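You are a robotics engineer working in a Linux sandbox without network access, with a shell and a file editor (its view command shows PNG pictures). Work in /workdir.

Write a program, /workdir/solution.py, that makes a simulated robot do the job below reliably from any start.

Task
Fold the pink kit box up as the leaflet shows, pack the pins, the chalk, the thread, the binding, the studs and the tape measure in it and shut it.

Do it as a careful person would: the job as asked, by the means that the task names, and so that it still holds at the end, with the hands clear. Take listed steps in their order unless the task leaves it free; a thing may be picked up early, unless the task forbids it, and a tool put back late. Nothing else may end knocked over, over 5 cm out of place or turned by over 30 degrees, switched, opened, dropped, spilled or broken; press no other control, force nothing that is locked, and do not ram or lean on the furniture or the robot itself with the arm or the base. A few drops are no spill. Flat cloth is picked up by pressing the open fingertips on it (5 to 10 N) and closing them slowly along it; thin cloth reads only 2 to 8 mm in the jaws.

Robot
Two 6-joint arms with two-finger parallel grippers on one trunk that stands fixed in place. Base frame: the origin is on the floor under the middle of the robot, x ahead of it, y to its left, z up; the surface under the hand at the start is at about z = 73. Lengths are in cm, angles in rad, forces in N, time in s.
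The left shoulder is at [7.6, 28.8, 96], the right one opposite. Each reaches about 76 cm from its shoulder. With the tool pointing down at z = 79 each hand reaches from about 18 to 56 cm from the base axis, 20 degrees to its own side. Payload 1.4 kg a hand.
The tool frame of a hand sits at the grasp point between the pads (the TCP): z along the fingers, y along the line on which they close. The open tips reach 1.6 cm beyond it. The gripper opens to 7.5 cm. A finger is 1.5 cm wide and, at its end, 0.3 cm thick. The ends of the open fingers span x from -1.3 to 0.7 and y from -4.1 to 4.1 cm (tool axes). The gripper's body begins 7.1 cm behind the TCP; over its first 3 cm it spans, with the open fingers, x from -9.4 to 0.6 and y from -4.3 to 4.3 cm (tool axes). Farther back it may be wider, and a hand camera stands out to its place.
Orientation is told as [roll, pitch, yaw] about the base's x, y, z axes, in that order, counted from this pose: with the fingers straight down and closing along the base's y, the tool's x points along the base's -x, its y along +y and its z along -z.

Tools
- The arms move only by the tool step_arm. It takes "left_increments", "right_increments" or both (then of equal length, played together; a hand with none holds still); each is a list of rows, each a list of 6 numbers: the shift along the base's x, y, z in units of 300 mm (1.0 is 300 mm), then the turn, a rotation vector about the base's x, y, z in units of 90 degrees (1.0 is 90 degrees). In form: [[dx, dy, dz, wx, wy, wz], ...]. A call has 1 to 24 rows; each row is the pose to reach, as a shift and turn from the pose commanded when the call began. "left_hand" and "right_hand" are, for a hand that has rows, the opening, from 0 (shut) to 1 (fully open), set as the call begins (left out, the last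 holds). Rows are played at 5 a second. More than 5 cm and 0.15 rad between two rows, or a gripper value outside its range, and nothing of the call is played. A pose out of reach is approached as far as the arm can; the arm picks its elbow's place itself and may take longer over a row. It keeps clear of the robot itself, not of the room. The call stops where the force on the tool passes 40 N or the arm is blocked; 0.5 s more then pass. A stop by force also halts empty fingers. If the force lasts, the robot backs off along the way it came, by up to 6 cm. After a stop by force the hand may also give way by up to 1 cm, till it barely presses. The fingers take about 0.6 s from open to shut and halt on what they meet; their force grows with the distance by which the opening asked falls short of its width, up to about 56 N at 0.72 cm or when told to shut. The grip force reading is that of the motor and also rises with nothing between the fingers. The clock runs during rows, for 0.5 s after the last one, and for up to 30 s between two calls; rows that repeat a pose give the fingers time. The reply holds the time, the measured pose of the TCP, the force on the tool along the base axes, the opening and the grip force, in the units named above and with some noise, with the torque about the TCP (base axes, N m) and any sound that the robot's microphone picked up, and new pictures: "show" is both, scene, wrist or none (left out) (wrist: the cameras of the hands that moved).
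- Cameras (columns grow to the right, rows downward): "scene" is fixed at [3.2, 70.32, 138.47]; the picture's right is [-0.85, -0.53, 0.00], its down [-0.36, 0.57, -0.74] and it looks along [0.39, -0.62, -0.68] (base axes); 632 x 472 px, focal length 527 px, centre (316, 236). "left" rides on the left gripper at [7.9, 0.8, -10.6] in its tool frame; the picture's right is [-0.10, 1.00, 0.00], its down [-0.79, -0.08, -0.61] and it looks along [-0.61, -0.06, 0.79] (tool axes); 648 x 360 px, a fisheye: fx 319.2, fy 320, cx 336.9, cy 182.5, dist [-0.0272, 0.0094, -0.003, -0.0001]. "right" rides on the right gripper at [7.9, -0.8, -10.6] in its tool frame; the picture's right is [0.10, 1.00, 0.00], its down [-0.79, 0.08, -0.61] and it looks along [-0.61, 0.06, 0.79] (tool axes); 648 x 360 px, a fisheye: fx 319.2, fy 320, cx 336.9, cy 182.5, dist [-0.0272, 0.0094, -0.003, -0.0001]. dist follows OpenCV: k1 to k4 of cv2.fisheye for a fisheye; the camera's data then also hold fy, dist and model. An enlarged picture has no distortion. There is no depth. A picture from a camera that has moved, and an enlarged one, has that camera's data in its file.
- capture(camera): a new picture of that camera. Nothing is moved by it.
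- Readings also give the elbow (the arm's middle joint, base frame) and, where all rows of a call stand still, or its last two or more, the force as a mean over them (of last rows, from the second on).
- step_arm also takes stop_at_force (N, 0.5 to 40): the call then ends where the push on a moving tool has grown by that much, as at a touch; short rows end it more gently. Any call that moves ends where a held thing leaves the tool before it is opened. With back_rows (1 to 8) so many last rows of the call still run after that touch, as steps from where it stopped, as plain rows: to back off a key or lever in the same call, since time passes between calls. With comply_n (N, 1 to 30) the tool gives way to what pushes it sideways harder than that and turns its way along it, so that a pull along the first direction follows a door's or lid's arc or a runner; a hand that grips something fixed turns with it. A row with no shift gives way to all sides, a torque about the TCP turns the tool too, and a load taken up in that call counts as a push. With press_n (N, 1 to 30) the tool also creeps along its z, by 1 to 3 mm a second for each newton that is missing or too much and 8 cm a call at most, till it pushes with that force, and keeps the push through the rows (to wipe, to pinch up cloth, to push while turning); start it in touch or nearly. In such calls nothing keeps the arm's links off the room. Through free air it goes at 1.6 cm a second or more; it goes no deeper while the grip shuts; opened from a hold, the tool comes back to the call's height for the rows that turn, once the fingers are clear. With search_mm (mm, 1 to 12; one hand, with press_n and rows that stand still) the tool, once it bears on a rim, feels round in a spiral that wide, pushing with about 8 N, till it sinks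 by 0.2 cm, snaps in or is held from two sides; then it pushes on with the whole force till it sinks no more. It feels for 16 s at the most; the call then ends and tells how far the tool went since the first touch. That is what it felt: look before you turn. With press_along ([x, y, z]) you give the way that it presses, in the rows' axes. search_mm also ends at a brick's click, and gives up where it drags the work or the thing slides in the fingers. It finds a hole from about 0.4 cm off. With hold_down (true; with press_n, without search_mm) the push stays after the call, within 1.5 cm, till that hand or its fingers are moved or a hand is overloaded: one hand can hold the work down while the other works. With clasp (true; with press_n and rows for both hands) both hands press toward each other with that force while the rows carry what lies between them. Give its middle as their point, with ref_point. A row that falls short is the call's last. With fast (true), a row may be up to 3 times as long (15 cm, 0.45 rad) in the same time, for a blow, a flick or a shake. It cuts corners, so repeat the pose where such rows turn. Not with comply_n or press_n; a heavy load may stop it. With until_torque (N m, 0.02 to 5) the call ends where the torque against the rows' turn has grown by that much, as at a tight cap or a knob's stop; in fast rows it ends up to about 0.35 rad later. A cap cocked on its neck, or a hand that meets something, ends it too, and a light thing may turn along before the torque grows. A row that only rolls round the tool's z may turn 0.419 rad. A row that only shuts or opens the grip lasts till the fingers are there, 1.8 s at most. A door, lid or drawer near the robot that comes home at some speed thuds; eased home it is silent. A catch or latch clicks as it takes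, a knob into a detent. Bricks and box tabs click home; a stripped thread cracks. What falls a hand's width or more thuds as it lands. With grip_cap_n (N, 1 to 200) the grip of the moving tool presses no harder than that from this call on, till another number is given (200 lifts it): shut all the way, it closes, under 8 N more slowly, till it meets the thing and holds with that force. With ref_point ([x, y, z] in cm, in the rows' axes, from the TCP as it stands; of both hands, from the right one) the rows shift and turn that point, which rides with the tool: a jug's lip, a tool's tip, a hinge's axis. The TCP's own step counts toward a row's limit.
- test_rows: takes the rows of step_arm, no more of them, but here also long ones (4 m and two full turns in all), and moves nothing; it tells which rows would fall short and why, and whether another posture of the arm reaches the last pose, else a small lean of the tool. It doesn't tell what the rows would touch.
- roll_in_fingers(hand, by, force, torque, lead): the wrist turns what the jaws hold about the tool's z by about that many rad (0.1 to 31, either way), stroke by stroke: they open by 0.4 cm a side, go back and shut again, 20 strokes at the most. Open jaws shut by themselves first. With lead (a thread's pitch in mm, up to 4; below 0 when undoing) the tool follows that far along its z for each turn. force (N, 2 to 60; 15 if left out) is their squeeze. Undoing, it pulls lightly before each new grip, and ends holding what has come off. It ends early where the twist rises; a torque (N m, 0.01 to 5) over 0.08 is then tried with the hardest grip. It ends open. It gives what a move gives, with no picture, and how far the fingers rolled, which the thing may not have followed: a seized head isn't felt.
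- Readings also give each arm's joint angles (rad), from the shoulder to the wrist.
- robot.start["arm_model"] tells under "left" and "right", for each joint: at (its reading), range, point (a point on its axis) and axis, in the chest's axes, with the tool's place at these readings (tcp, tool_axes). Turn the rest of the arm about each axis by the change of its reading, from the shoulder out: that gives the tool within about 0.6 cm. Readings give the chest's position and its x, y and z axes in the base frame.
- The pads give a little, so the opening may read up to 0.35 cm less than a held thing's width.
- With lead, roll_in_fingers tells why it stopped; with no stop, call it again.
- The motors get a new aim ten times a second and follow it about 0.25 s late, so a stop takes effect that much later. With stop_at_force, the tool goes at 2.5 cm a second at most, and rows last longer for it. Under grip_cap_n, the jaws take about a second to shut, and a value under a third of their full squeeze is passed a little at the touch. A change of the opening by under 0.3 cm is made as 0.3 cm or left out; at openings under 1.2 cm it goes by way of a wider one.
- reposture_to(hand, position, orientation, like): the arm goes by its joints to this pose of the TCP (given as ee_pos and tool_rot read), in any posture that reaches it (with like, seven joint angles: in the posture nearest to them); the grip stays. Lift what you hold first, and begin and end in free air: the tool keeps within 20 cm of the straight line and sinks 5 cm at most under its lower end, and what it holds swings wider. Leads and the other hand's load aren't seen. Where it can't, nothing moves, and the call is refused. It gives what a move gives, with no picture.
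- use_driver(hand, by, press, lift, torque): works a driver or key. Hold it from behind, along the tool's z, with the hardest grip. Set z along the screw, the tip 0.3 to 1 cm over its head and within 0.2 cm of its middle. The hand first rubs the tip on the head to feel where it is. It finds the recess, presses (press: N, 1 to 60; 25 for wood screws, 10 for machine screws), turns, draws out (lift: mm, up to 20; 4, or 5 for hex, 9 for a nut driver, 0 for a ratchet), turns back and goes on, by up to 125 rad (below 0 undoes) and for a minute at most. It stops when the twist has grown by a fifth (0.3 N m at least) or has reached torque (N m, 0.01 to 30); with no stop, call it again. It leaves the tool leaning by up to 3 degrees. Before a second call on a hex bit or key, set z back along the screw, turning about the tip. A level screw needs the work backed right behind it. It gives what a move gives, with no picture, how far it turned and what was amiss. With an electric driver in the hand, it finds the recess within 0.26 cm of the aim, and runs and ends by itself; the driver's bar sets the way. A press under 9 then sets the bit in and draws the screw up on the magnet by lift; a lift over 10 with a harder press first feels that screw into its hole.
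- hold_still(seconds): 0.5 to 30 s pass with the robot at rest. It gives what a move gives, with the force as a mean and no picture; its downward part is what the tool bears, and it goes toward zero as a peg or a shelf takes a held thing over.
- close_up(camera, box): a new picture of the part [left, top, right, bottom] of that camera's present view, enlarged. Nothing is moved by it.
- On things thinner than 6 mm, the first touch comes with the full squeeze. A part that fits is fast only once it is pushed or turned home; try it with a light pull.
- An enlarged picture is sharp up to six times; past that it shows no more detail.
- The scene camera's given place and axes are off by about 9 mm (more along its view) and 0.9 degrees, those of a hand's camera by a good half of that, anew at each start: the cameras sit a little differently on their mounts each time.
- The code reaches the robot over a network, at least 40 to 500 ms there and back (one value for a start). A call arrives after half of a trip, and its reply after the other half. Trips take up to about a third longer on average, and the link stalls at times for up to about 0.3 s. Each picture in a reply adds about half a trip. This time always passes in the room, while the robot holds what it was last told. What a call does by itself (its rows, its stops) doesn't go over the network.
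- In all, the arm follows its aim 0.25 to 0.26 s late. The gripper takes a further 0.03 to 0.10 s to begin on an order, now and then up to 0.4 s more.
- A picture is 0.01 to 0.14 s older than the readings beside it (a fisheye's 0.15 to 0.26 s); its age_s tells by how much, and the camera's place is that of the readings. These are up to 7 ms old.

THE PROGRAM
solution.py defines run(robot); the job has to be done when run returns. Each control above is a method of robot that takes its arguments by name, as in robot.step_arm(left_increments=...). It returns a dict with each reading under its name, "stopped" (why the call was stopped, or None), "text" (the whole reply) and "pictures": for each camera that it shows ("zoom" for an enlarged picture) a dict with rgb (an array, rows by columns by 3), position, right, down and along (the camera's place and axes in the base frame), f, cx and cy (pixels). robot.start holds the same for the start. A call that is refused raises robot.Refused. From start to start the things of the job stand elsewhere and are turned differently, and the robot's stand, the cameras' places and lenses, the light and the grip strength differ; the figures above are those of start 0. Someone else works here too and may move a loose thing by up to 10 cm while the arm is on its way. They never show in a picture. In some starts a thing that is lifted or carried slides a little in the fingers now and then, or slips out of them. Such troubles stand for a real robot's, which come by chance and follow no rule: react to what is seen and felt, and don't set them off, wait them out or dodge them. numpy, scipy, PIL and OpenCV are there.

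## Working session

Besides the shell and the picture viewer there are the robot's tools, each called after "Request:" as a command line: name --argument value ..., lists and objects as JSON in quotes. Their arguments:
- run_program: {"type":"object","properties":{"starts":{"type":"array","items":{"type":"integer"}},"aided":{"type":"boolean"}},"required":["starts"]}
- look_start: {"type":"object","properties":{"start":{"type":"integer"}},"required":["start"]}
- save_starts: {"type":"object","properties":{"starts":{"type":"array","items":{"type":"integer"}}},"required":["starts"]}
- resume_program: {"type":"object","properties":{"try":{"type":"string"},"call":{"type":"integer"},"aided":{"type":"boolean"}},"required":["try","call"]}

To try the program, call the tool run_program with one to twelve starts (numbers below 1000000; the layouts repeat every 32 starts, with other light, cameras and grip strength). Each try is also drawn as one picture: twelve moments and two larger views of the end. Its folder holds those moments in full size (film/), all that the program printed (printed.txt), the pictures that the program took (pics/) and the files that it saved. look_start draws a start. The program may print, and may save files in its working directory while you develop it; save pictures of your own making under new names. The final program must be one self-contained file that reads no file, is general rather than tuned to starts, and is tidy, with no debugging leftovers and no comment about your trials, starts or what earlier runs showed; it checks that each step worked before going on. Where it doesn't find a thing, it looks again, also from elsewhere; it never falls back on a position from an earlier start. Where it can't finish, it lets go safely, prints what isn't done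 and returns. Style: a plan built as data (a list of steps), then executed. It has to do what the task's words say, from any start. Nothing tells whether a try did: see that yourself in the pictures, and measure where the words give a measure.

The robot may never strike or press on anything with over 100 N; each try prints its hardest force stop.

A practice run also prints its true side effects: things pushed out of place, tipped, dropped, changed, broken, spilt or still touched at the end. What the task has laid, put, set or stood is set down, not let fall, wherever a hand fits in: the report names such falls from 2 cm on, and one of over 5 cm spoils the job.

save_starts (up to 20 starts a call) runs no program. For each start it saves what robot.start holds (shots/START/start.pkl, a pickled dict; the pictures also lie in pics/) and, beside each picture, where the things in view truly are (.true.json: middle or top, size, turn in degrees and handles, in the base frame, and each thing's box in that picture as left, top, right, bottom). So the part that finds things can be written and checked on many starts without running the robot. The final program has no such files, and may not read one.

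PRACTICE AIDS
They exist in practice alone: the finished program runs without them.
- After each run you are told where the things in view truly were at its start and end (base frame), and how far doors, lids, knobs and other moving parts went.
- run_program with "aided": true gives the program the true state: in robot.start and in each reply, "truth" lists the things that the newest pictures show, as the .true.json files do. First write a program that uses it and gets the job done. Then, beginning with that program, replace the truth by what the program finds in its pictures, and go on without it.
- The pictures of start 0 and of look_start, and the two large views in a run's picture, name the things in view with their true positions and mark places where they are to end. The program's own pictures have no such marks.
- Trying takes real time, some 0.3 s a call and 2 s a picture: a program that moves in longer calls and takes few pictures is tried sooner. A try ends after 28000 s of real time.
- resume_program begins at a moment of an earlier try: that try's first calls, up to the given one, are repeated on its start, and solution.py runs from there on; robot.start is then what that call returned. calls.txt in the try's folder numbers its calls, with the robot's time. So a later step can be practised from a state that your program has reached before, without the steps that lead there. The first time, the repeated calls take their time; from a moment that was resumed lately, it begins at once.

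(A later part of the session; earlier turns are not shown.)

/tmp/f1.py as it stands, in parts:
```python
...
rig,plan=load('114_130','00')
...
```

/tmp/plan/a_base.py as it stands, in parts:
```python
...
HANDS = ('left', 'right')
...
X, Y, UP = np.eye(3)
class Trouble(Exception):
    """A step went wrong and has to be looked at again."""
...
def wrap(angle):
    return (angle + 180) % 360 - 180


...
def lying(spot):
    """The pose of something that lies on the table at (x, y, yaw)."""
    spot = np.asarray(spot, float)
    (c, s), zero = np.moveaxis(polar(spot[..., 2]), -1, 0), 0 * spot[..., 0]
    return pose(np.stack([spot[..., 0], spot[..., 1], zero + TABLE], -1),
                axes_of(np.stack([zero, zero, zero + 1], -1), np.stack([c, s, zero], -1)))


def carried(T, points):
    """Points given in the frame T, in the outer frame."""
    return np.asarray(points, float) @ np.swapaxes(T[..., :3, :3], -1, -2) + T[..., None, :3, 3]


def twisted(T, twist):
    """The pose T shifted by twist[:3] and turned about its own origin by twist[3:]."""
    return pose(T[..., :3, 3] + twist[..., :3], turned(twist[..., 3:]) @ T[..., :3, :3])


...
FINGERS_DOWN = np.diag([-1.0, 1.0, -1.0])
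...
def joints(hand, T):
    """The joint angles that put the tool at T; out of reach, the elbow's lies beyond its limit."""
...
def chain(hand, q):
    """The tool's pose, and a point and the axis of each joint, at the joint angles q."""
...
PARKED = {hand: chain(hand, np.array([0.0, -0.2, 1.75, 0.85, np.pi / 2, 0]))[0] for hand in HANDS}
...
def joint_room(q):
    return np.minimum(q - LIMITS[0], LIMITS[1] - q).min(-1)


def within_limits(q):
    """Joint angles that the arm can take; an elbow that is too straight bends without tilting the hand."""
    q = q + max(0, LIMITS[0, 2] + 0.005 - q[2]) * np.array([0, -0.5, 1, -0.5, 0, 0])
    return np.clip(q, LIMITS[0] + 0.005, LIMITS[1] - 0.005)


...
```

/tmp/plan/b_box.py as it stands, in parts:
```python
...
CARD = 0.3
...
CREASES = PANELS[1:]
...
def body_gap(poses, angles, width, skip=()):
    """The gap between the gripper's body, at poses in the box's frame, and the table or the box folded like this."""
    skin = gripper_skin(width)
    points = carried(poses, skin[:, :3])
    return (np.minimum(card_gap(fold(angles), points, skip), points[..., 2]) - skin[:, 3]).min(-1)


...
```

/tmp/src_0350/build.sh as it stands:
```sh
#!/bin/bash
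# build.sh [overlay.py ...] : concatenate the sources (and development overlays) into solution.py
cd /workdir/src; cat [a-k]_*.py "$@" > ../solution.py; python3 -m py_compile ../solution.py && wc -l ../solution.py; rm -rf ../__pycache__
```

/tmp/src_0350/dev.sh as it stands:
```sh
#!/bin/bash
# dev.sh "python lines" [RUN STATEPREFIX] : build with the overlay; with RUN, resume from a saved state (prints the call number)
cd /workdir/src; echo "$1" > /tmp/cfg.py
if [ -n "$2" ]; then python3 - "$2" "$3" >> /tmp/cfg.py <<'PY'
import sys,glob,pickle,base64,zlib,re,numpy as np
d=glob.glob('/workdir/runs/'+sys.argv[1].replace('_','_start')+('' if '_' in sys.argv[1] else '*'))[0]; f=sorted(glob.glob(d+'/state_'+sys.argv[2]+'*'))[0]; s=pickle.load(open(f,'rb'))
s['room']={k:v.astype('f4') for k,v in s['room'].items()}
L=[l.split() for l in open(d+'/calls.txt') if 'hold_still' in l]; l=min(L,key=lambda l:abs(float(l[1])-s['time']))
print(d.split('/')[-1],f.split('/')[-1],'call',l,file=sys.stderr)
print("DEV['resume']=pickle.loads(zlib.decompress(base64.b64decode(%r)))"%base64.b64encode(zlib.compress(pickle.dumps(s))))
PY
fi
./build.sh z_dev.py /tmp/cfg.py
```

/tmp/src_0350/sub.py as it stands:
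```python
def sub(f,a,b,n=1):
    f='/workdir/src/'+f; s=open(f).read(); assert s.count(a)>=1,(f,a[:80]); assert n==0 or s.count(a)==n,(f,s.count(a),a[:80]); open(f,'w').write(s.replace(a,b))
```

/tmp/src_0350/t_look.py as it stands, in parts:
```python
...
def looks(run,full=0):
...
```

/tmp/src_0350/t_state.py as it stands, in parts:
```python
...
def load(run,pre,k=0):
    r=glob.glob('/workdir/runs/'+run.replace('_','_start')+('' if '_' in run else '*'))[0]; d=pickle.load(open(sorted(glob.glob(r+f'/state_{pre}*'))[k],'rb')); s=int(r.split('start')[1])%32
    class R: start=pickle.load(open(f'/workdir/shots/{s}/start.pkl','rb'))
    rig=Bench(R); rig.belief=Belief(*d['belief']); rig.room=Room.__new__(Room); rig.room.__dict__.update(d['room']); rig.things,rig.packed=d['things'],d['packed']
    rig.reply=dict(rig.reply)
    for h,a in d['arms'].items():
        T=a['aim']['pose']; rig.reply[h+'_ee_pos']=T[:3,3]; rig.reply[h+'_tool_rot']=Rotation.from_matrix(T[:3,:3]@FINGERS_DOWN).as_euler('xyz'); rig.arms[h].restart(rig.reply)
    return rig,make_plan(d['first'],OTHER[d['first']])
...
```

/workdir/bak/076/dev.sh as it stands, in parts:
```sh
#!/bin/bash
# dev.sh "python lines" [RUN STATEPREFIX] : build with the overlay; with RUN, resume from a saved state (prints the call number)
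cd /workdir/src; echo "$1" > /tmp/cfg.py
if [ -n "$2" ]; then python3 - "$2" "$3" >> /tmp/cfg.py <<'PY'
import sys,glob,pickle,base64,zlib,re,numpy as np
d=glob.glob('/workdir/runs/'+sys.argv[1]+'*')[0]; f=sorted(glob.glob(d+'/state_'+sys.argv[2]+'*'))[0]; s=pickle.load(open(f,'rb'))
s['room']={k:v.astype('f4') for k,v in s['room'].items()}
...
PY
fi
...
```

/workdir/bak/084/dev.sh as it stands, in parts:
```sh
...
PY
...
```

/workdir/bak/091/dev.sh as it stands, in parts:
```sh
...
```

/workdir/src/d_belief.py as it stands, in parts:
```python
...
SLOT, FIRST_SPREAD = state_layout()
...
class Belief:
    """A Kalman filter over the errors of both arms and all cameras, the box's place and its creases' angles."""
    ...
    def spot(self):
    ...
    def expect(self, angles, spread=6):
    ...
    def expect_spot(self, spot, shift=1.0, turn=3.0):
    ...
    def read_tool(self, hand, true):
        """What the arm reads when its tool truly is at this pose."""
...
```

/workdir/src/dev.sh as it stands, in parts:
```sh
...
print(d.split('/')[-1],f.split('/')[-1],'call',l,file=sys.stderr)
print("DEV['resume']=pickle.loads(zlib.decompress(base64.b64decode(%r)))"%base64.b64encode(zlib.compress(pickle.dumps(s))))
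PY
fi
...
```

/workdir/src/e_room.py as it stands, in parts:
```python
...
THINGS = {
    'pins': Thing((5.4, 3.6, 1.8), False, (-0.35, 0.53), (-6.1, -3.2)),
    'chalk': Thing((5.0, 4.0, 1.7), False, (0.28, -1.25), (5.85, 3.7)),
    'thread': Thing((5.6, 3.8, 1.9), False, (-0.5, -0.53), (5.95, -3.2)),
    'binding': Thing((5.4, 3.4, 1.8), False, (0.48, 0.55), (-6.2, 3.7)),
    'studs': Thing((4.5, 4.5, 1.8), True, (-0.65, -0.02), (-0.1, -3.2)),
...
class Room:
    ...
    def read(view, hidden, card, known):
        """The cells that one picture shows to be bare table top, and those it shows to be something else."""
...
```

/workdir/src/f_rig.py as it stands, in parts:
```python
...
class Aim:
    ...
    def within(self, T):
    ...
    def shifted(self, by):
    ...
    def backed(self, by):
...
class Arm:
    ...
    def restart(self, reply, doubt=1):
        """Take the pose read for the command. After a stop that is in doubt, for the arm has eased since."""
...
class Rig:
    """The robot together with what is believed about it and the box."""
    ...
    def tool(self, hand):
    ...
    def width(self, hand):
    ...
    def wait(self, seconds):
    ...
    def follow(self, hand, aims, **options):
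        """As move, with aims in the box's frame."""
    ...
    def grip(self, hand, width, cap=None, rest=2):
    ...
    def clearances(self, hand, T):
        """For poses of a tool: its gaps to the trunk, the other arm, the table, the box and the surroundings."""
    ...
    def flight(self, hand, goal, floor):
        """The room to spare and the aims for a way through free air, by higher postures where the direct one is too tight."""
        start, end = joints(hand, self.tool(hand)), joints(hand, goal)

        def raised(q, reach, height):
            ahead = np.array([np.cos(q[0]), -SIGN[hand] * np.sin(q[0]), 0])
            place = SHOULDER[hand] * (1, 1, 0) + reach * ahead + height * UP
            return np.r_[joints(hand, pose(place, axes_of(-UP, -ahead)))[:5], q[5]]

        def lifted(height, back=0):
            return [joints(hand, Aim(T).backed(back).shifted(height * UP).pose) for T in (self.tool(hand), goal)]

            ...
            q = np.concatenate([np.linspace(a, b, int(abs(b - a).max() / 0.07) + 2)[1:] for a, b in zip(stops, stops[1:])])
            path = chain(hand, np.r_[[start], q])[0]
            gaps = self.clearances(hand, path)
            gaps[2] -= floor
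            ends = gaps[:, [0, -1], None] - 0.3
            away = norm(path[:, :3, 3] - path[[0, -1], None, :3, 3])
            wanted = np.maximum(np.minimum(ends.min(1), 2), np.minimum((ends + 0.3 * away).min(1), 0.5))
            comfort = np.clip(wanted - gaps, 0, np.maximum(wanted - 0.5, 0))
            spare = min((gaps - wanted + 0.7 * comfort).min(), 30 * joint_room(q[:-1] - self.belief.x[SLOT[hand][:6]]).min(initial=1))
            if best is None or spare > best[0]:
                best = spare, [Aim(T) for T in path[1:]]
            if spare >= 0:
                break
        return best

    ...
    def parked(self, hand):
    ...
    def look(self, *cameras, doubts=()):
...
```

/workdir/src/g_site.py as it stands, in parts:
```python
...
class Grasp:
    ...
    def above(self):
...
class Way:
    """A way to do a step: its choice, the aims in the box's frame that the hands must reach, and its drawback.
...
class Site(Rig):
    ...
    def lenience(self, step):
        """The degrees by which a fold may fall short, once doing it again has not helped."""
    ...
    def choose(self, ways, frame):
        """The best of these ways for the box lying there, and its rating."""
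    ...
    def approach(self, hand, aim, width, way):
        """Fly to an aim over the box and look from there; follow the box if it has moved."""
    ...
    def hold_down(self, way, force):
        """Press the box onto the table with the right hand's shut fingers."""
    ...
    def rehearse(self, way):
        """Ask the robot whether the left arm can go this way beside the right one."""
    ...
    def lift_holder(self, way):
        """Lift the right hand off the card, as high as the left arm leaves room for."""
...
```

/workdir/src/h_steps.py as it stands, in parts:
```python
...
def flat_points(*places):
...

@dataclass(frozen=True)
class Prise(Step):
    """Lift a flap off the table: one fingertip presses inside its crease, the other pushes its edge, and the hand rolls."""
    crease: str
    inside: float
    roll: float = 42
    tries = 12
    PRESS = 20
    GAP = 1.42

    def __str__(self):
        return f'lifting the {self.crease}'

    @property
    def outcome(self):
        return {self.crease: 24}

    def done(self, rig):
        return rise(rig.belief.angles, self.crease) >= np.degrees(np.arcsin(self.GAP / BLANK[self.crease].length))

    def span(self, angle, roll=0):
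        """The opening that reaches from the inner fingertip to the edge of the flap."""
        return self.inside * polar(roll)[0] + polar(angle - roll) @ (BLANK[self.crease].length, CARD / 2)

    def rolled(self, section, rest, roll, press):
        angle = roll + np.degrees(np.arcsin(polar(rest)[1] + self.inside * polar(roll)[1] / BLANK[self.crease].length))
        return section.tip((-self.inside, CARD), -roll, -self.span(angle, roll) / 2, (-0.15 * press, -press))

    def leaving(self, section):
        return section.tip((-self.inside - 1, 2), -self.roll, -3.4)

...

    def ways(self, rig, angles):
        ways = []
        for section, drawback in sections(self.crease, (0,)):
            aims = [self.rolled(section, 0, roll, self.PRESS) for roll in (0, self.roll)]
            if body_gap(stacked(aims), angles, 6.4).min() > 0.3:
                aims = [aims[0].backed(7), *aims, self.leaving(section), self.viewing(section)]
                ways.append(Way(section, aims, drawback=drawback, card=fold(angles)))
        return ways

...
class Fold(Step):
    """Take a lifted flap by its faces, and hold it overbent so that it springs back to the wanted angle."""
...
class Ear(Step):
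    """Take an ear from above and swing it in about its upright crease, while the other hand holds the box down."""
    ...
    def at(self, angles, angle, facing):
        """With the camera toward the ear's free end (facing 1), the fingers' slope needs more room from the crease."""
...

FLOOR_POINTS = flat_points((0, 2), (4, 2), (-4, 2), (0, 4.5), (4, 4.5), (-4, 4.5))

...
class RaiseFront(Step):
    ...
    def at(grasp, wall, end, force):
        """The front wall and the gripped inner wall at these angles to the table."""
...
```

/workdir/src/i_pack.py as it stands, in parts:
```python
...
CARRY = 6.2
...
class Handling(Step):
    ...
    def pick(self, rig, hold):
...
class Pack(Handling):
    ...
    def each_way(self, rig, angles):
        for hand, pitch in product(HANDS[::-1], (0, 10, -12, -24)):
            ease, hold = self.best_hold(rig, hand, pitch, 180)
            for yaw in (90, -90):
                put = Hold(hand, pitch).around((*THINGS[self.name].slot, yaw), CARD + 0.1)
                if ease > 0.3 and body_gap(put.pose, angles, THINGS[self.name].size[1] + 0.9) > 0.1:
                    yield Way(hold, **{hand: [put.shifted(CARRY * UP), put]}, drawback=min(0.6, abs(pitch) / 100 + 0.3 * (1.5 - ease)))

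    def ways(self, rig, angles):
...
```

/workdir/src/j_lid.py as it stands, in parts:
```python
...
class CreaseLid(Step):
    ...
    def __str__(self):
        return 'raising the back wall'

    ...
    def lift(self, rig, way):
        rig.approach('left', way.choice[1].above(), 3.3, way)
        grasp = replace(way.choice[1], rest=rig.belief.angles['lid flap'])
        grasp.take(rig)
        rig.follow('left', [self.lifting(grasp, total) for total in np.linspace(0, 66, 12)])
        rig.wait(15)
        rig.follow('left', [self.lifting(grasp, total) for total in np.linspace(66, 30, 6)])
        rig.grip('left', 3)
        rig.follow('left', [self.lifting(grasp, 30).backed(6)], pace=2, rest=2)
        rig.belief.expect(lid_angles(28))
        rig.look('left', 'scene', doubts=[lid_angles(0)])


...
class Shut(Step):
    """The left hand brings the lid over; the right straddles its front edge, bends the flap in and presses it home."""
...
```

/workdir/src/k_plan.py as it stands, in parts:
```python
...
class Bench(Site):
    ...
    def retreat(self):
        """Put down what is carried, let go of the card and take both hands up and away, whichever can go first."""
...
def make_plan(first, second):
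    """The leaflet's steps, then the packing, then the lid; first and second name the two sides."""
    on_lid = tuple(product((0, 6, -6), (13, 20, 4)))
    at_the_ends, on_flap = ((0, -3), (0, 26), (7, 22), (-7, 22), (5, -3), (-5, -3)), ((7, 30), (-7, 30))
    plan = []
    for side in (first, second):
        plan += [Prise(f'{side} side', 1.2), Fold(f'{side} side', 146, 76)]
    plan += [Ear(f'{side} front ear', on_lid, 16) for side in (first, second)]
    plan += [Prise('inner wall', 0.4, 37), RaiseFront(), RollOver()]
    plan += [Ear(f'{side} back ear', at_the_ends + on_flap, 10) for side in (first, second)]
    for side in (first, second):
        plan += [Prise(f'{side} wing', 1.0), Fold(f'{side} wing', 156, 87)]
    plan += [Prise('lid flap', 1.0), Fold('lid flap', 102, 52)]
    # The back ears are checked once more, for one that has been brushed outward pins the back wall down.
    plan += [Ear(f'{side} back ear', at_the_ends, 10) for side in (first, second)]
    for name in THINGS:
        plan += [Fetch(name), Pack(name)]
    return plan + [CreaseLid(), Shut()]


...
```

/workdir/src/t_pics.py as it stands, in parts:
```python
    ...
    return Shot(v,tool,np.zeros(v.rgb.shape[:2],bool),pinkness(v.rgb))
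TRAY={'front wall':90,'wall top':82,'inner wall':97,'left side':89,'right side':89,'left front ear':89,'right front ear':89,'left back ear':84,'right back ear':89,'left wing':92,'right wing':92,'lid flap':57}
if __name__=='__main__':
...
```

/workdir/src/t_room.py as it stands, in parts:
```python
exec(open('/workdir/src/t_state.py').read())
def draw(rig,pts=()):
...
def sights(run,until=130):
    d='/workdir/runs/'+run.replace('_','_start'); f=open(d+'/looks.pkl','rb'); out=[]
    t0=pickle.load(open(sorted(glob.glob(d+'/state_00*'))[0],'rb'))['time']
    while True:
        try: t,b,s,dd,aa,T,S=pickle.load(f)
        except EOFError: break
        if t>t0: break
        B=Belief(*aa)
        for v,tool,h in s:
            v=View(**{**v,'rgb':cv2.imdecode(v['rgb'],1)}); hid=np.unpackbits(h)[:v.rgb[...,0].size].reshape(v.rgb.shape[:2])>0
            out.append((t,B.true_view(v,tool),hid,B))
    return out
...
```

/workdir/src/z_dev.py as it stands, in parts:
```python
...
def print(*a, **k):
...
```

```bash
cd /workdir/src; python3 - <<'E'
from sub import sub
sub('f_rig.py',"""        start, end = joints(hand, self.tool(hand)), joints(hand, goal)
""","""        offsets = self.belief.x[SLOT[hand][:6]]
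        start, end = within_limits(joints(hand, self.tool(hand)) - offsets) + offsets, joints(hand, goal)
""")
sub('f_rig.py',"30 * joint_room(q[:-1] - self.belief.x[SLOT[hand][:6]]).min(initial=1))","30 * joint_room(q[:-1] - offsets).min(initial=1))")
sub('i_pack.py',"""                if ease > 0.3 and body_gap(put.pose, angles, THINGS[self.name].size[1] + 0.9) > 0.1:
                    yield Way(hold, **{hand: [put.shifted(CARRY * UP), put]}, drawback=min(0.6, abs(pitch) / 100 + 0.3 * (1.5 - ease)))
""","""                gap = body_gap(put.pose, angles, THINGS[self.name].size[1] + 0.9)
                if ease > 0.3 and gap > 0.1:
                    drawback = min(0.6, abs(pitch) / 100 + 0.3 * (1.5 - ease) + max(0, 0.6 - gap))
                    yield Way(hold, **{hand: [put.shifted(CARRY * UP), put]}, drawback=drawback)
""")
s=open('h_steps.py').read()
a=s.index("    def ways(self, rig, angles):\n        ways = []\n        for facing, to, drawback in ((-1, 155"); b=s.index("FLOOR_POINTS =")
s=s[:a]+'''    def aims(self, angles, facing, to):
        aims = [self.at(angles, angle, facing) for angle in np.linspace(angles[self.crease], to, 4)]
        return [aims[0].backed(5), *aims, aims[2].backed(6)]

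    def ways(self, rig, angles):
        return [Way((facing, to), self.aims(angles, facing, to), drawback=drawback, hold=flat_points(*self.hold))
                for facing, to, drawback in ((-1, 155, 0), (1, 148, 0.3))]

    def turn(self, rig, facing, to, rest, seconds):
        """From above, take the ear, hold it bent to an angle for a while, and let go of it where it comes to rest."""
        angles = rig.belief.angles

        def swing(start, end):
            rig.follow('left', [self.at(angles, angle, facing) for angle in np.linspace(start, end, int(abs(end - start) / 6) + 2)])

        start = self.at(angles, angles[self.crease], facing)
        rig.follow('left', [start.backed(3)], pace=1.5, free=True)
        rig.follow('left', [start], pace=1)
        rig.grip('left', 0, cap=25, rest=5)
        if not 0.05 < rig.width('left') < 0.7:
            raise Trouble('the ear is not between the jaws')
        swing(angles[self.crease], to)
        rig.wait(seconds)
        rig.belief.expect({self.crease: rest}, 8)
        swing(to, rest)
        rig.grip('left', 2.3)
        rig.follow('left', [self.at(angles, rest, facing).backed(6)], pace=2, rest=2)

    def perform(self, rig, way):
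        facing, to = way.choice
        rig.hold_down(way, self.press)
        rig.approach('left', way.left[0], 3, way)
        rig.rehearse(way)
        before, rest = rig.belief.angles[self.crease], Fold.KEPT * to
        self.turn(rig, facing, to, rest, 15)
        rig.lift_holder(way)
        rig.look('left', 'right', doubts=[{self.crease: before}, {self.crease: rest - 25}])


'''+s[b:]
s=s.replace("""    crease: str
    hold: tuple
    press: float
    tries = 6""","""    crease: str
    hold: tuple = ()
    press: float = 0
    tries = 6""")
open('h_steps.py','w').write(s)
sub('j_lid.py','''@dataclass(frozen=True)
class CreaseLid(Step):''','''@dataclass(frozen=True)
class SquareEars(Step):
    """Turn a back ear that has been brushed outward square again, for it would pin the back wall down."""
    tries = 6
    TO = 100

    def __str__(self):
        return 'squaring the back ears'

    @staticmethod
    def worst(angles):
        return min('left back ear', 'right back ear', key=angles.get)

    def done(self, rig):
        angles = rig.belief.angles
        return angles[self.worst(angles)] >= 82 - rig.lenience(self) or angles['back wall'] > 15

    def ways(self, rig, angles):
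        ear = Ear(self.worst(angles))
        return [Way((ear, facing), ear.aims(angles, facing, self.TO)) for facing in (-1, 1)]

    def perform(self, rig, way):
        ear, facing = way.choice
        rig.approach('left', way.left[0], 3, way)
        ear.turn(rig, facing, self.TO, 89, 2)
        rig.look('left')


@dataclass(frozen=True)
class CreaseLid(Step):''')
sub('j_lid.py',"""        rig.approach('left', way.choice[1].above(), 3.3, way)
""","""        rig.approach('left', way.choice[1].above(), 3.3, way)
        if not SquareEars().done(rig):
            raise Trouble('a back ear stands out')
""")
sub('k_plan.py',"[CreaseLid(), Shut()]","[SquareEars(), CreaseLid(), Shut()]")
sub('k_plan.py',"    # The back ears are checked once more, for one that has been brushed outward pins the back wall down.\n","    # The back ears are checked once more while there is room in the box to overbend them.\n")
E
cd ..; python3 /tmp/f1.py | tail -4
grep -h "lbe=\|rbe=" runs/110_start*/detail.txt runs/104_start*/detail.txt | grep -o "[lr]be=[0-9-]*/[0-9-]*" | awk -F'[=/]' '$3>60' | sort | uniq -c | sort -rn | awk '{printf "%s:%s ",$2,$1}'
```

```text
0.1 0.5287496401371095 0.4888926981592394 1.9564669789317342
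0.2 0.5012110756993428 0.4557668477068731 1.9527404259880163
0.3 0.47042160225723756 0.4165368141825148 1.9490054148479081
0.5 0.3911420943757322 0.26845490624557344 1.5766328493975572
rbe=91/90:11 lbe=88/90:11 lbe=87/86:11 lbe=86/86:10 rbe=90/90:7 rbe=87/86:5 lbe=93/86:5 lbe=87/90:5 lbe=86/85:5 lbe=-1/86:5 lbe=92/85:4 lbe=91/86:4 lbe=89/90:4 rbe=88/90:3 lbe=-3/86:3 rbe=98/90:2 rbe=96/90:2 rbe=94/90:2 rbe=89/90:2 rbe=87/90:2 rbe=-3/85:2 rbe=-1/85:2 lbe=94/86:2 lbe=92/86:2 lbe=90/86:2 lbe=90/85:2 lbe=88/86:2 lbe=87/85:2 lbe=86/90:2 lbe=1/86:2 lbe=0/86:2 lbe=-7/86:2 rbe=97/90:1 rbe=95/90:1 rbe=91/91:1 rbe=87/85:1 rbe=86/86:1 lbe=96/86:1 lbe=96/85:1 lbe=85/84:1 lbe=-2/86:1 lbe=-0/86:1 
```

```bash
cd /workdir; cat > /tmp/f3.py <<'E'
exec(open('/workdir/src/t_state.py').read())
import re
for d in sorted(glob.glob('/workdir/runs/110_start*')+glob.glob('/workdir/runs/104_start*')):
    t0=[float(l.split()[0]) for l in open(d+'/detail.txt') if 'raising the back wall' in l and '==' in l]
    if not t0: continue
    L=[]; f=open(d+'/looks.pkl','rb')
    try:
        while 1: x=pickle.load(f); L.append((x[0],x[4],x[5],''.join(s[0]['camera'][0] for s in x[2])))
    except EOFError: pass
    k=max(i for i,l in enumerate(L) if l[0]<=t0[0]+.6); o=''
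    for t,(x,P),T,c in L[k:k+3]:
        b=Belief(x,P); o+=f' | {c}'
        for e in ('left back ear','right back ear'): s=SLOT['box'][3+CREASES.index(e)]; o+=f" {b.angles[e]:.0f}~{P[s,s]**.5:.0f}/{T[e]['now']:.0f}"
    print(d[-12:],o)
E
python3 /tmp/f3.py
```

```text
104_start105  | ls 88~6/86 90~2/90 | r 87~2/86 90~2/90 | l 87~4/86 90~3/90
104_start106  | ls 85~1/85 89~1/90 | r 84~2/85 90~2/90 | l 84~4/85 90~3/90
104_start107  | ls 85~1/86 89~1/90 | r 86~2/86 89~2/90 | l 86~4/86 90~3/90
104_start108  | r 86~5/84 85~3/86 | r 86~3/84 85~2/86 | l 86~4/84 86~4/86
104_start109  | llrrs 86~1/86 91~1/90 | r 86~2/86 90~2/90 | l 86~4/86 90~3/90
104_start111  | r 85~6/85 85~3/85 | r 86~3/85 85~2/85 | l 86~4/85 85~3/85
104_start112  | ls 86~1/85 86~1/86 | r 86~2/85 86~2/86 | l 86~4/85 86~3/86
104_start113  | ls 86~1/85 90~1/90 | r 86~2/85 90~2/90 | l 86~4/85 90~3/90
104_start114  | ls 87~6/85 90~2/90 | r 86~2/85 89~2/90 | l 86~4/85 90~3/90
104_start115  | r 87~4/85 89~2/90 | r 86~2/85 89~2/90 | l 86~4/85 89~3/90
104_start116  | ls 86~4/86 87~2/86 | r 87~2/86 86~2/86 | l 87~4/86 86~4/86
110_start117  | ls 87~7/85 86~1/85 | r 86~2/85 85~2/85 | l 86~4/85 85~3/85
110_start118  | ls 86~1/85 89~1/89 | r 85~2/85 89~2/89 | l 85~4/85 89~3/89
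110_start119  | ls 85~1/85 90~1/90 | r 85~2/85 90~2/90 | l 85~4/85 90~3/90
110_start120  | r 88~4/86 89~3/90 | r 87~2/86 90~2/90 | l 87~4/86 90~3/90
110_start122  | ls 86~3/86 90~1/90 | r 86~2/86 90~2/90 | l 86~4/86 90~3/90
110_start123  | ls 86~1/86 86~1/86 | r 87~2/86 85~2/86 | l 87~4/86 85~3/86
110_start124  | ls 87~5/85 90~1/90 | r 86~2/85 90~1/90 | l 86~4/85 90~3/90
110_start125  | ls 86~1/86 85~1/86 | r 87~2/86 85~2/86 | l 87~4/86 85~3/86
110_start126  | ls 85~1/85 90~1/90 | r 86~2/85 91~1/90 | l 86~4/85 91~3/90
110_start127  | ls 86~1/86 90~1/90 | r 86~2/86 90~2/90 | l 86~4/86 90~3/90
110_start128  | r 86~4/86 90~3/90 | r 87~2/86 90~2/90 | l 87~4/85 90~3/90
```

```bash
cd /workdir; src/dev.sh "DEV.update(stop=0)"
```

```text
2747 ../solution.py
```

Request:
run_program --starts '[139]' --aided true

```text
start 139: the program ran to its end; ended at 131 s after 40 calls; force stops 0; side effects: none; picture: runs/115_start139/film.png
truly, at the start (base frame, cm): pink kit box middle [41.1, 19.3, 73.1], turned -90.0 degrees; pins middle [37.9, -5.5, 74.8], turned -9.0 degrees; pink kit box inside top [41.2, 19.3, 73.3], turned -90.0 degrees; chalk middle [45.2, -16.4, 74.7], turned -19.0 degrees; thread middle [33.8, -23.0, 74.8], turned -5.0 degrees; binding middle [43.1, -25.2, 74.8], turned -16.0 degrees; studs middle [47.2, -7.7, 74.8], turned -13.0 degrees; tape measure middle [36.0, -14.3, 74.8], turned -13.0 degrees; small work board middle [40.5, -15.3, 73.4], turned -13.0 degrees; pink kit box right front ear middle [30.4, 6.2, 73.1], turned to -0.0 degrees (shut 90.0, open 0.0); pink kit box front wall middle [30.5, 19.2, 73.1], turned to -0.0 degrees (shut 90.0, open 0.0); pink kit box wall top middle [27.8, 19.2, 73.1], turned to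 -0.0 degrees (shut 90.0, open 0.0); pink kit box right side middle [41.1, 6.2, 73.1], turned to 0.0 degrees (shut 90.0, open 0.0); pink kit box inner wall middle [25.1, 19.2, 73.1], turned to -0.0 degrees (shut 90.0, open 0.0); pink kit box right back ear middle [51.6, 6.2, 73.1], turned to 0.0 degrees (shut 90.0, open 0.0); pink kit box back wall middle [51.6, 19.3, 73.1], turned to -0.0 degrees (shut 90.0, open 0.0)
truly, at the end (base frame, cm): pink kit box middle [41.1, 19.3, 73.1], turned -90.0 degrees; pins middle [37.9, -5.5, 74.8], turned -9.0 degrees; pink kit box inside top [41.2, 19.3, 73.3], turned -90.0 degrees; chalk middle [45.2, -16.4, 74.7], turned -19.0 degrees; thread middle [33.8, -23.0, 74.8], turned -5.0 degrees; binding middle [43.1, -25.2, 74.8], turned -16.0 degrees; studs middle [47.2, -7.7, 74.8], turned -13.0 degrees; tape measure middle [36.0, -14.3, 74.8], turned -13.0 degrees; pink kit box front wall middle [30.5, 19.2, 73.1], turned to -0.0 degrees (shut 90.0, open 0.0); pink kit box right side middle [41.1, 6.2, 73.1], turned to 0.0 degrees (shut 90.0, open 0.0); pink kit box back wall middle [51.6, 19.3, 73.1], turned to -0.0 degrees (shut 90.0, open 0.0); pink kit box wall top middle [27.8, 19.2, 73.1], turned to -0.0 degrees (shut 90.0, open 0.0); pink kit box right front ear middle [30.4, 6.2, 73.1], turned to -0.0 degrees (shut 90.0, open 0.0); pink kit box right back ear middle [51.6, 6.2, 73.1], turned to 0.0 degrees (shut 90.0, open 0.0); pink kit box inner wall middle [25.1, 19.2, 73.1], turned to -0.0 degrees (shut 90.0, open 0.0); pink kit box left side middle [41.0, 32.3, 73.1], turned to 0.0 degrees (shut 90.0, open 0.0)
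truly, parts that move: pink kit box right front ear turns from 90 (shut) to 0 (open) degrees: -0 at the start, -0 to -0 on the way, -0 at the end; pink kit box front wall turns from 90 (shut) to 0 (open) degrees: -0 at the start, -0 to -0 on the way, -0 at the end; pink kit box wall top turns from 90 (shut) to 0 (open) degrees: -0 at the start, -0 to -0 on the way, -0 at the end; pink kit box right side turns from 90 (shut) to 0 (open) degrees: 0 at the start, 0 to 0 on the way, 0 at the end; pink kit box inner wall turns from 90 (shut) to 0 (open) degrees: -0 at the start, -0 to -0 on the way, -0 at the end; pink kit box right back ear turns from 90 (shut) to 0 (open) degrees: 0 at the start, 0 to 0 on the way, 0 at the end; pink kit box back wall turns from 90 (shut) to 0 (open) degrees: -0 at the start, -0 to -0 on the way, -0 at the end; pink kit box left side turns from 90 (shut) to 0 (open) degrees: 0 at the start, 0 to 0 on the way, 0 at the end
stopped
cpu 31
```

```bash
cd /workdir; cat > src/t_make.py <<'E'
# t_make.py RUN at x y yaw [k=v..] : /tmp/cfg_state.py = resume state from RUN's survey, with a packed tray at this spot (for unaided tries)
exec(open('/workdir/src/t_state.py').read())
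import base64,zlib
r=glob.glob('/workdir/runs/'+sys.argv[1].replace('_','_start'))[0]; d=pickle.load(open(sorted(glob.glob(r+'/state_00*'))[0],'rb'))
b=Belief(*d['belief']); T={'front wall':90,'wall top':82,'inner wall':97,'left side':89,'right side':89,'left front ear':89,'right front ear':89,'left back ear':85,'right back ear':89,'left wing':92,'right wing':92,'lid flap':57}
T.update({k.split('=')[0]:float(k.split('=')[1]) for k in sys.argv[6:]}); b.expect(T,3)
t=d['truth']['pink kit box']; g=b.spot-(*t['centre'][:2],t['yaw']); g[2]=wrap(g[2]); b.expect_spot(np.array(list(map(float,sys.argv[3:6])))+g)
d.update(at=int(sys.argv[2]),belief=(b.x,b.P),arms={},packed={n:np.array([*t.slot,90]) for n,t in THINGS.items()},things={n:(np.array([*carried(lying(b.spot),[(*t.slot,0)])[0,:2],b.spot[2]+90]),CARD) for n,t in THINGS.items()})
d['room']={k:v.astype('f4') for k,v in d['room'].items()}
open('/tmp/cfg_state.py','w').write("DEV['resume']=pickle.loads(zlib.decompress(base64.b64decode(%r)))\n"%base64.b64encode(zlib.compress(pickle.dumps(d))))
E
python3 src/t_make.py 115_139 31 34.6 14.4 10; echo "DEV.update(trace=[31],only=('ear',))" > /tmp/cfg.py; src/build.sh z_dev.py /tmp/cfg.py /tmp/cfg_state.py
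```

```text
2748 ../solution.py
```

Request:
resume_program --try "112_start139" --call 644 --aided true

```text
start 139: the program ran to its end; ended at 1978 s after 127 calls; force stops 0; side effects: none; picture: runs/116_start139/film.png
truly, at the start (base frame, cm): pink kit box middle [41.1, 19.3, 73.1], turned -90.0 degrees; pins middle [37.9, -5.5, 74.8], turned -9.0 degrees; pink kit box inside top [41.2, 19.3, 73.3], turned -90.0 degrees; chalk middle [45.2, -16.4, 74.7], turned -19.0 degrees; thread middle [33.8, -23.0, 74.8], turned -5.0 degrees; binding middle [43.1, -25.2, 74.8], turned -16.0 degrees; studs middle [47.2, -7.7, 74.8], turned -13.0 degrees; tape measure middle [36.0, -14.3, 74.8], turned -13.0 degrees; small work board middle [40.5, -15.3, 73.4], turned -13.0 degrees; pink kit box right front ear middle [30.4, 6.2, 73.1], turned to -0.0 degrees (shut 90.0, open 0.0); pink kit box front wall middle [30.5, 19.2, 73.1], turned to -0.0 degrees (shut 90.0, open 0.0); pink kit box wall top middle [27.8, 19.2, 73.1], turned to -0.0 degrees (shut 90.0, open 0.0); pink kit box right side middle [41.1, 6.2, 73.1], turned to 0.0 degrees (shut 90.0, open 0.0); pink kit box inner wall middle [25.1, 19.2, 73.1], turned to -0.0 degrees (shut 90.0, open 0.0); pink kit box right back ear middle [51.6, 6.2, 73.1], turned to 0.0 degrees (shut 90.0, open 0.0); pink kit box back wall middle [51.6, 19.3, 73.1], turned to -0.0 degrees (shut 90.0, open 0.0)
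truly, at the end (base frame, cm): pink kit box middle [34.5, 15.3, 73.1], turned 10.0 degrees; pink kit box back wall middle [33.1, 23.4, 75.6], turned to 87.5 degrees (shut 90.0, open 0.0); pink kit box lid middle [34.4, 16.0, 77.7], turned to 94.4 degrees (shut 90.0, open 0.0); pink kit box right lid wing middle [44.4, 17.5, 75.8], turned to 92.8 degrees (shut 90.0, open 0.0); pink kit box right side middle [45.0, 17.2, 75.6], turned to 89.6 degrees (shut 90.0, open 0.0); pink kit box left back ear middle [25.3, 21.6, 75.6], turned to 89.6 degrees (shut 90.0, open 0.0); small work board middle [40.5, -15.3, 73.4], turned -13.0 degrees; pink kit box wall top middle [35.9, 7.6, 78.0], turned to 82.0 degrees (shut 90.0, open 0.0); pink kit box left lid wing middle [24.5, 14.0, 75.8], turned to 92.5 degrees (shut 90.0, open 0.0); pink kit box inner wall middle [35.8, 8.0, 75.7], turned to 97.1 degrees (shut 90.0, open 0.0); pink kit box front wall middle [35.9, 7.3, 75.6], turned to 89.5 degrees (shut 90.0, open 0.0); pink kit box left side middle [24.0, 13.4, 75.6], turned to 89.6 degrees (shut 90.0, open 0.0)
truly, parts that move: pink kit box right front ear turns from 90 (shut) to 0 (open) degrees: -0 at the start, -0 to 89.6 on the way, 89.6 at the end; pink kit box front wall turns from 90 (shut) to 0 (open) degrees: -0 at the start, -0 to 89.5 on the way, 89.5 at the end; pink kit box wall top turns from 90 (shut) to 0 (open) degrees: -0 at the start, -0 to 82.3 on the way, 82 at the end; pink kit box right side turns from 90 (shut) to 0 (open) degrees: 0 at the start, 0 to 89.8 on the way, 89.6 at the end; pink kit box inner wall turns from 90 (shut) to 0 (open) degrees: -0 at the start, -0 to 97.1 on the way, 97.1 at the end; pink kit box right back ear turns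 from 90 (shut) to 0 (open) degrees: 0 at the start, 0 to 90.1 on the way, 89.4 at the end; pink kit box back wall turns from 90 (shut) to 0 (open) degrees: -0 at the start, -0.2 to 90.5 on the way, 87.5 at the end; pink kit box left back ear turns from 90 (shut) to 0 (open) degrees: 77.4 at the start, 77.4 to 99.2 on the way, 89.6 at the end
While raising the back wall: a back ear stands out
The box is folded, packed and shut.
cpu 10
```

```bash
cd /workdir; cut -c1-170 runs/116_start139/detail.txt
```

```text
1665 == 32 raising the back wall ([0, 0], 1, 0) 1.2
1674 see r 0.93 (34,14,10) e[-0.5  0.   0. ] lbe=81/77
1685 see l 0.98 (34,14,10) e[-0.4 -0.   0.1]
While raising the back wall: a back ear stands out
1758 see llrrs 0.94 (34,14,10) e[-0.2 -0.1 -0.2]
1763 == 31 squaring the back ears  1.1
1766 see l 0.96 (34,14,10) e[-0.2 -0.1 -0.3]
1768  * turn:1788 [0.2 0.1] 10.0  rbe=90 lfe=90 lbe=77 l: F[1 0 0] w2.99 off[-0.3  0.2  0. ]
1770  * turn:1789 [0.2 0.1] 10.0  rbe=90 lfe=90 lbe=77 l: F[1 1 1] w2.99 off[-0.2  0.1  0.1]
1775  * turn:1790 [0.1 0.2] 9.0  rbe=89 lfe=90 lbe=78 l: F[-2  0  1] w0.23 off[-0.3  0.1 -0. ]
1777  * swin:1785 [0.2 0.2] 9.0  rbe=89 lfe=90 lbe=99 l: F[-2  1  0] w0.23 off[-0.2  0.3  0. ]
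1781  * wait2 [0.2 0.2] 9.0  rbe=89 lfe=90 lbe=99 l: F[-2  2  0] w0.23 off[-0.2  0.3  0. ]
1783  * swin:1785 [0.2 0.2] 10.0  rbe=89 lfe=90 lbe=89 l: F[ 2 -2  0] w0.23 off[-0.2  0.2 -0. ]
1786  * turn:1797 [0.2 0.2] 10.0  rbe=89 lfe=90 lbe=86 l: F[ 1  0 -1] w2.32 off[-0.2  0.2  0.1]
1788  * turn:1798 [0.2 0.2] 10.0  rbe=89 lfe=90 lbe=86 l: F[ 1  0 -1] w2.32 off[-0.3  0.2  0.2]
1788 see l 0.94 (34,14,10) e[-0.2 -0.2 -0.3] lbe=87/86
1791 == 32 raising the back wall ([0, 0], 1, 0) 1.2
1798 see r 0.94 (34,14,10) e[-0.3 -0.1 -0.4]
1809 see l 0.98 (34,14,10) e[-0.3 -0.  -0.3]
1843 see ls 0.93 (34,14,9) e[-0.2 -0.1  0.3] bw=21/-0?
1881 see rs 0.85 (34,14,9) e[-0.2 -0.1  0.2] bw=42/-0? l=14/11
1883 == 33 shutting the lid ([0, 0], 1, 0) 1.0
1891 see r 0.96 (34,14,9) e[-0.2 -0.1  0.2]
1913 see rs 0.98 (34,14,9) e[-0.3 -0.1  0.1] bw=91/90 l=56/57
1964 see rls 0.98 (34,15,10) e[-0.1 -0.1 -0.2] l=91/94 lf=86/85
The box is folded, packed and shut.
cpu 10
```

```bash
cd /workdir; sed -i 's/>= 82 - rig.lenience(self) or/>= 83 - rig.lenience(self) or/' src/j_lid.py; cat > src/t_stuck.py <<'E'
# t_stuck.py RUN... : from the poses of each step's way (perturbed), can retreat() park both arms?
exec(open('/workdir/src/t_state.py').read())
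rng=np.random.default_rng(0)
def setp(rig,h,T):
    T=chain(h,within_limits(joints(h,rig.belief.read_tool(h,T))))[0]; rig.reply[h+'_ee_pos']=T[:3,3]; rig.reply[h+'_tool_rot']=Rotation.from_matrix(T[:3,:3]@FINGERS_DOWN).as_euler('xyz'); rig.arms[h].restart(rig.reply)
def move(self,hand,aims,**k):
    if aims: setp(self,hand,twisted(aims[-1].pose,np.r_[rng.normal(0,.3,3),0,0,0]))
Rig.move=move
n=0
for run in sys.argv[1:]:
    r=glob.glob('/workdir/runs/'+run.replace('_','_start'))[0]
    for at in sorted({f.split('state_')[1][:2] for f in glob.glob(r+'/state_*')}):
        rig,plan=load(run,at,-1); k=int(at); k+=k>=31; step=plan[k]
        rating,way=rig.choose(step.ways(rig,rig.belief.angles),rig.frame)
        if not way: continue
        cases=[]
        hold=way.stance and way.stance.within(rig.frame).pose
        if isinstance(step,Shut): cases=[(l.within(rig.frame).pose,r_.within(rig.frame).pose) for l,r_ in ((way.left[2],way.right[1]),(way.left[3],way.right[3]))]; rig.belief.expect({'back wall':89,'lid':60})
        elif isinstance(step,CreaseLid): cases=[(a.within(rig.frame).pose,hold) for a in way.left[4:]]
        else:
            cases=[(a.within(rig.frame).pose,PARKED['right'] if hold is None else hold) for a in way.left[::2]]+[(PARKED['left'],a.within(rig.frame).pose) for a in way.right]
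            h=way.choice[0] if isinstance(step,Fetch) and way.choice else way.choice
            if isinstance(h,Hold): p=step.pick(rig,h); cases+=[(a.pose,PARKED['right']) if h.hand=='left' else (PARKED['left'],a.pose) for a in (p,p.shifted(CARRY*UP))]
        for c,(L,R) in enumerate(cases):
            for h,T in zip(HANDS,(L,R)): setp(rig,h,twisted(T,np.r_[rng.normal(0,.4,3),0,0,0]))
            rig.retreat(); n+=1
            for h in HANDS:
                if not rig.parked(h): print(run,at,step,c,h,'stuck',round(rig.flight(h,PARKED[h],0)[0],1),rig.tool(h)[:3,3].round(0),rig.clearances(h,rig.tool(h)).round(1),flush=True)
    print(run,n,flush=True)
E
ls runs | grep -E "^(10[2-4]|110)" | tr '\n' ' '; (timeout 550 python3 src/t_stuck.py 102_66 102_100 102_98 110_117 110_118 110_119 > /tmp/s1.txt 2>&1 &) ; timeout 550 python3 src/t_stuck.py 102_68 110_120 110_122 110_123 110_124 110_125 2>&1 | tail -30; sleep 10; tail -30 /tmp/s1.txt
```

```text
102_start100 102_start66 102_start68 102_start98 103_start66 104_start105 104_start106 104_start107 104_start108 104_start109 104_start110 104_start111 104_start112 104_start113 104_start114 104_start115 104_start116 110_start117 110_start118 110_start119 110_start120 110_start121 110_start122 110_start123 110_start124 110_start125 110_start126 110_start127 110_start128 102_68 80
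110_120 164
110_122 243
110_123 327
110_124 411
110_125 495
102_66 68
102_100 148
102_98 230
110_117 314
110_118 395
110_119 478
```

```bash
cd /workdir; python3 - <<'E'
import cv2,glob,numpy as np
F=sorted(glob.glob('runs/112_start130/pics/*scene.png'),key=lambda f:int(f.split('/')[-1].split('_')[0]))
o=[]
for f in F:
    i=cv2.imread(f).astype(float); r=i[200:420,300:560]; m=(r.max(-1)<95)&(r.max(-1)>35); m=cv2.morphologyEx(m.astype('u1'),cv2.MORPH_CLOSE,np.ones((25,25)))
    n,l,s,c=cv2.connectedComponentsWithStats(m); k=1+s[1:,4].argmax(); o.append(f"{f.split('/')[-1][:-10]}:{c[k].round().astype(int).tolist()}{s[k,4]//100}")
print(' '.join(o))
E
./pc 112_130 540 645
```

```text
000:[107, 105]108 003:[107, 105]108 009:[107, 105]108 057:[107, 105]108 062:[107, 105]108 068:[107, 105]108 074:[107, 105]108 086:[107, 105]108 087:[107, 105]108 115:[107, 105]108 132:[107, 105]108 147:[107, 105]108 175:[107, 105]108 190:[107, 105]108 232:[110, 114]111 294:[111, 114]111 348:[111, 114]112 387:[111, 114]112 426:[111, 115]111 463:[111, 115]111 500:[111, 115]111 513:[111, 115]111 550:[111, 115]111 560:[118, 106]114 572:[108, 129]135 578:[118, 110]105 616:[87, 107]185
549_left c502 1334.1 | 550_scene c503 1334.4 | 555_left c508 1354.1 | 559_right c512 1366.8 | 560_scene c513 1367.2 | 566_left c519 1382.1 | 569_left c522 1393.2 | 572_scene c525 1403.2 | 574_right c527 1410.3 | 577_right c530 1417.9 | 578_scene c531 1418.2 | 584_right c537 1430.3 | 587_right c540 1433.6 | 591_right c544 1438.6 | 599_right c552 1452.8 | 603_left c556 1474.9 | 615_left c567 1498.6 | 616_scene c568 1498.9 | 618_left c570 1504.1 | 622_left c574 1509.0 | 627_left c579 1521.2 | 632_left c584 1528.0 | 633_left c585 1528.4 | 637_right c589 1540.5 | 639_right c591 1542.8 | 643_right c595 1547.7
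```

```bash
cd /workdir; ./pc 112_130 185 235; cd runs/112_start130/pics; N=3 S=560 ../../../pz 190_scene.png $(ls *.png | awk -F_ '$1>190 && $1<232' | sort -n | tail -4) 232_scene.png
```

```text
189_left c158 442.2 | 190_scene c159 442.5 | 195_right c164 459.9 | 201_left c169 474.3 | 214_left c181 513.1 | 215_right c182 513.4 | 221_left c187 531.4 | 231_left c197 549.1 | 232_scene c198 549.4 | 235_right c201 560.8
```

View /tmp/a.png

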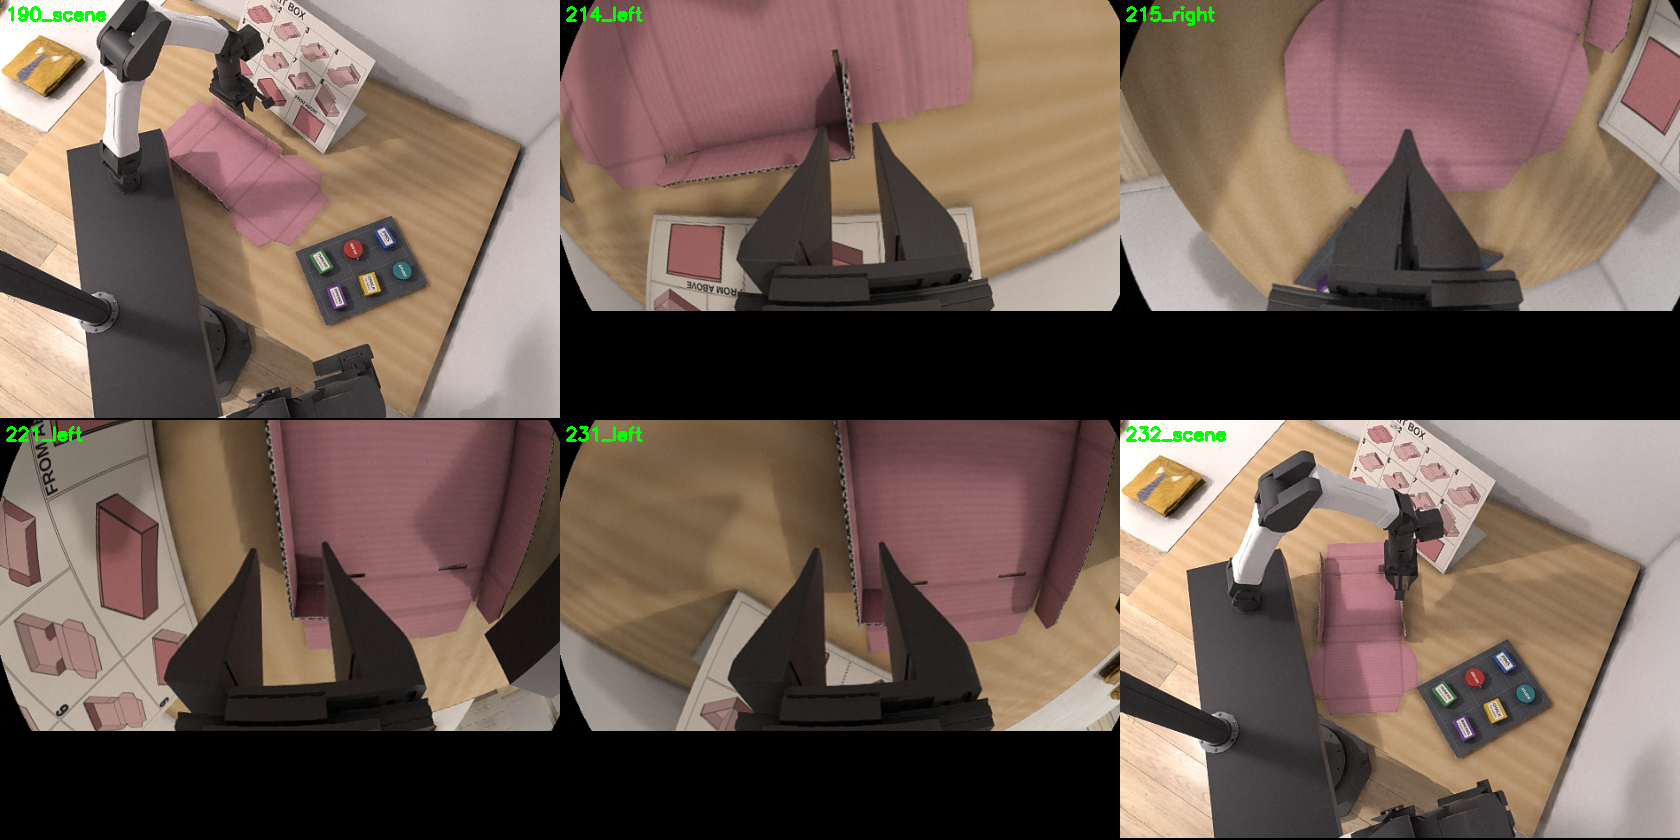

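```bash
cd /workdir; cat > /tmp/f4.py <<'E'
import pickle,glob,sys,numpy as np
for pat in sys.argv[1:]:
  for d in sorted(glob.glob(f'/workdir/runs/{pat}_start*')):
    try: f=open(d+'/looks.pkl','rb')
    except OSError: continue
    last={}; o=[]
    try:
        while 1:
            x=pickle.load(f)
            for n,t in x[5].items():
                if 'board' in n or 'leaflet' in n or ('kit box' not in n and n not in ('pins','chalk','thread','binding','studs','tape measure') and 'now' not in t):
                    p=np.array([*t['centre'][:2],t['yaw']])
                    if n in last and (np.hypot(*(p-last[n])[:2])>.25 or abs(p-last[n])[2]>1.5): o.append(f"{n.split()[-1]}@{x[0]:.0f}:{(p-last[n]).round(1).tolist()}")
                    last[n]=p
    except EOFError: pass
    if o: print(d.split('/')[-1],*o)
E
python3 /tmp/f4.py 088 098 099 102 104 110
```

```text
Traceback (most recent call last):
  File "/tmp/f4.py", line 12, in <module>
    p=np.array([*t['centre'][:2],t['yaw']])
                 ~^^^^^^^^^^
KeyError: 'centre'
```

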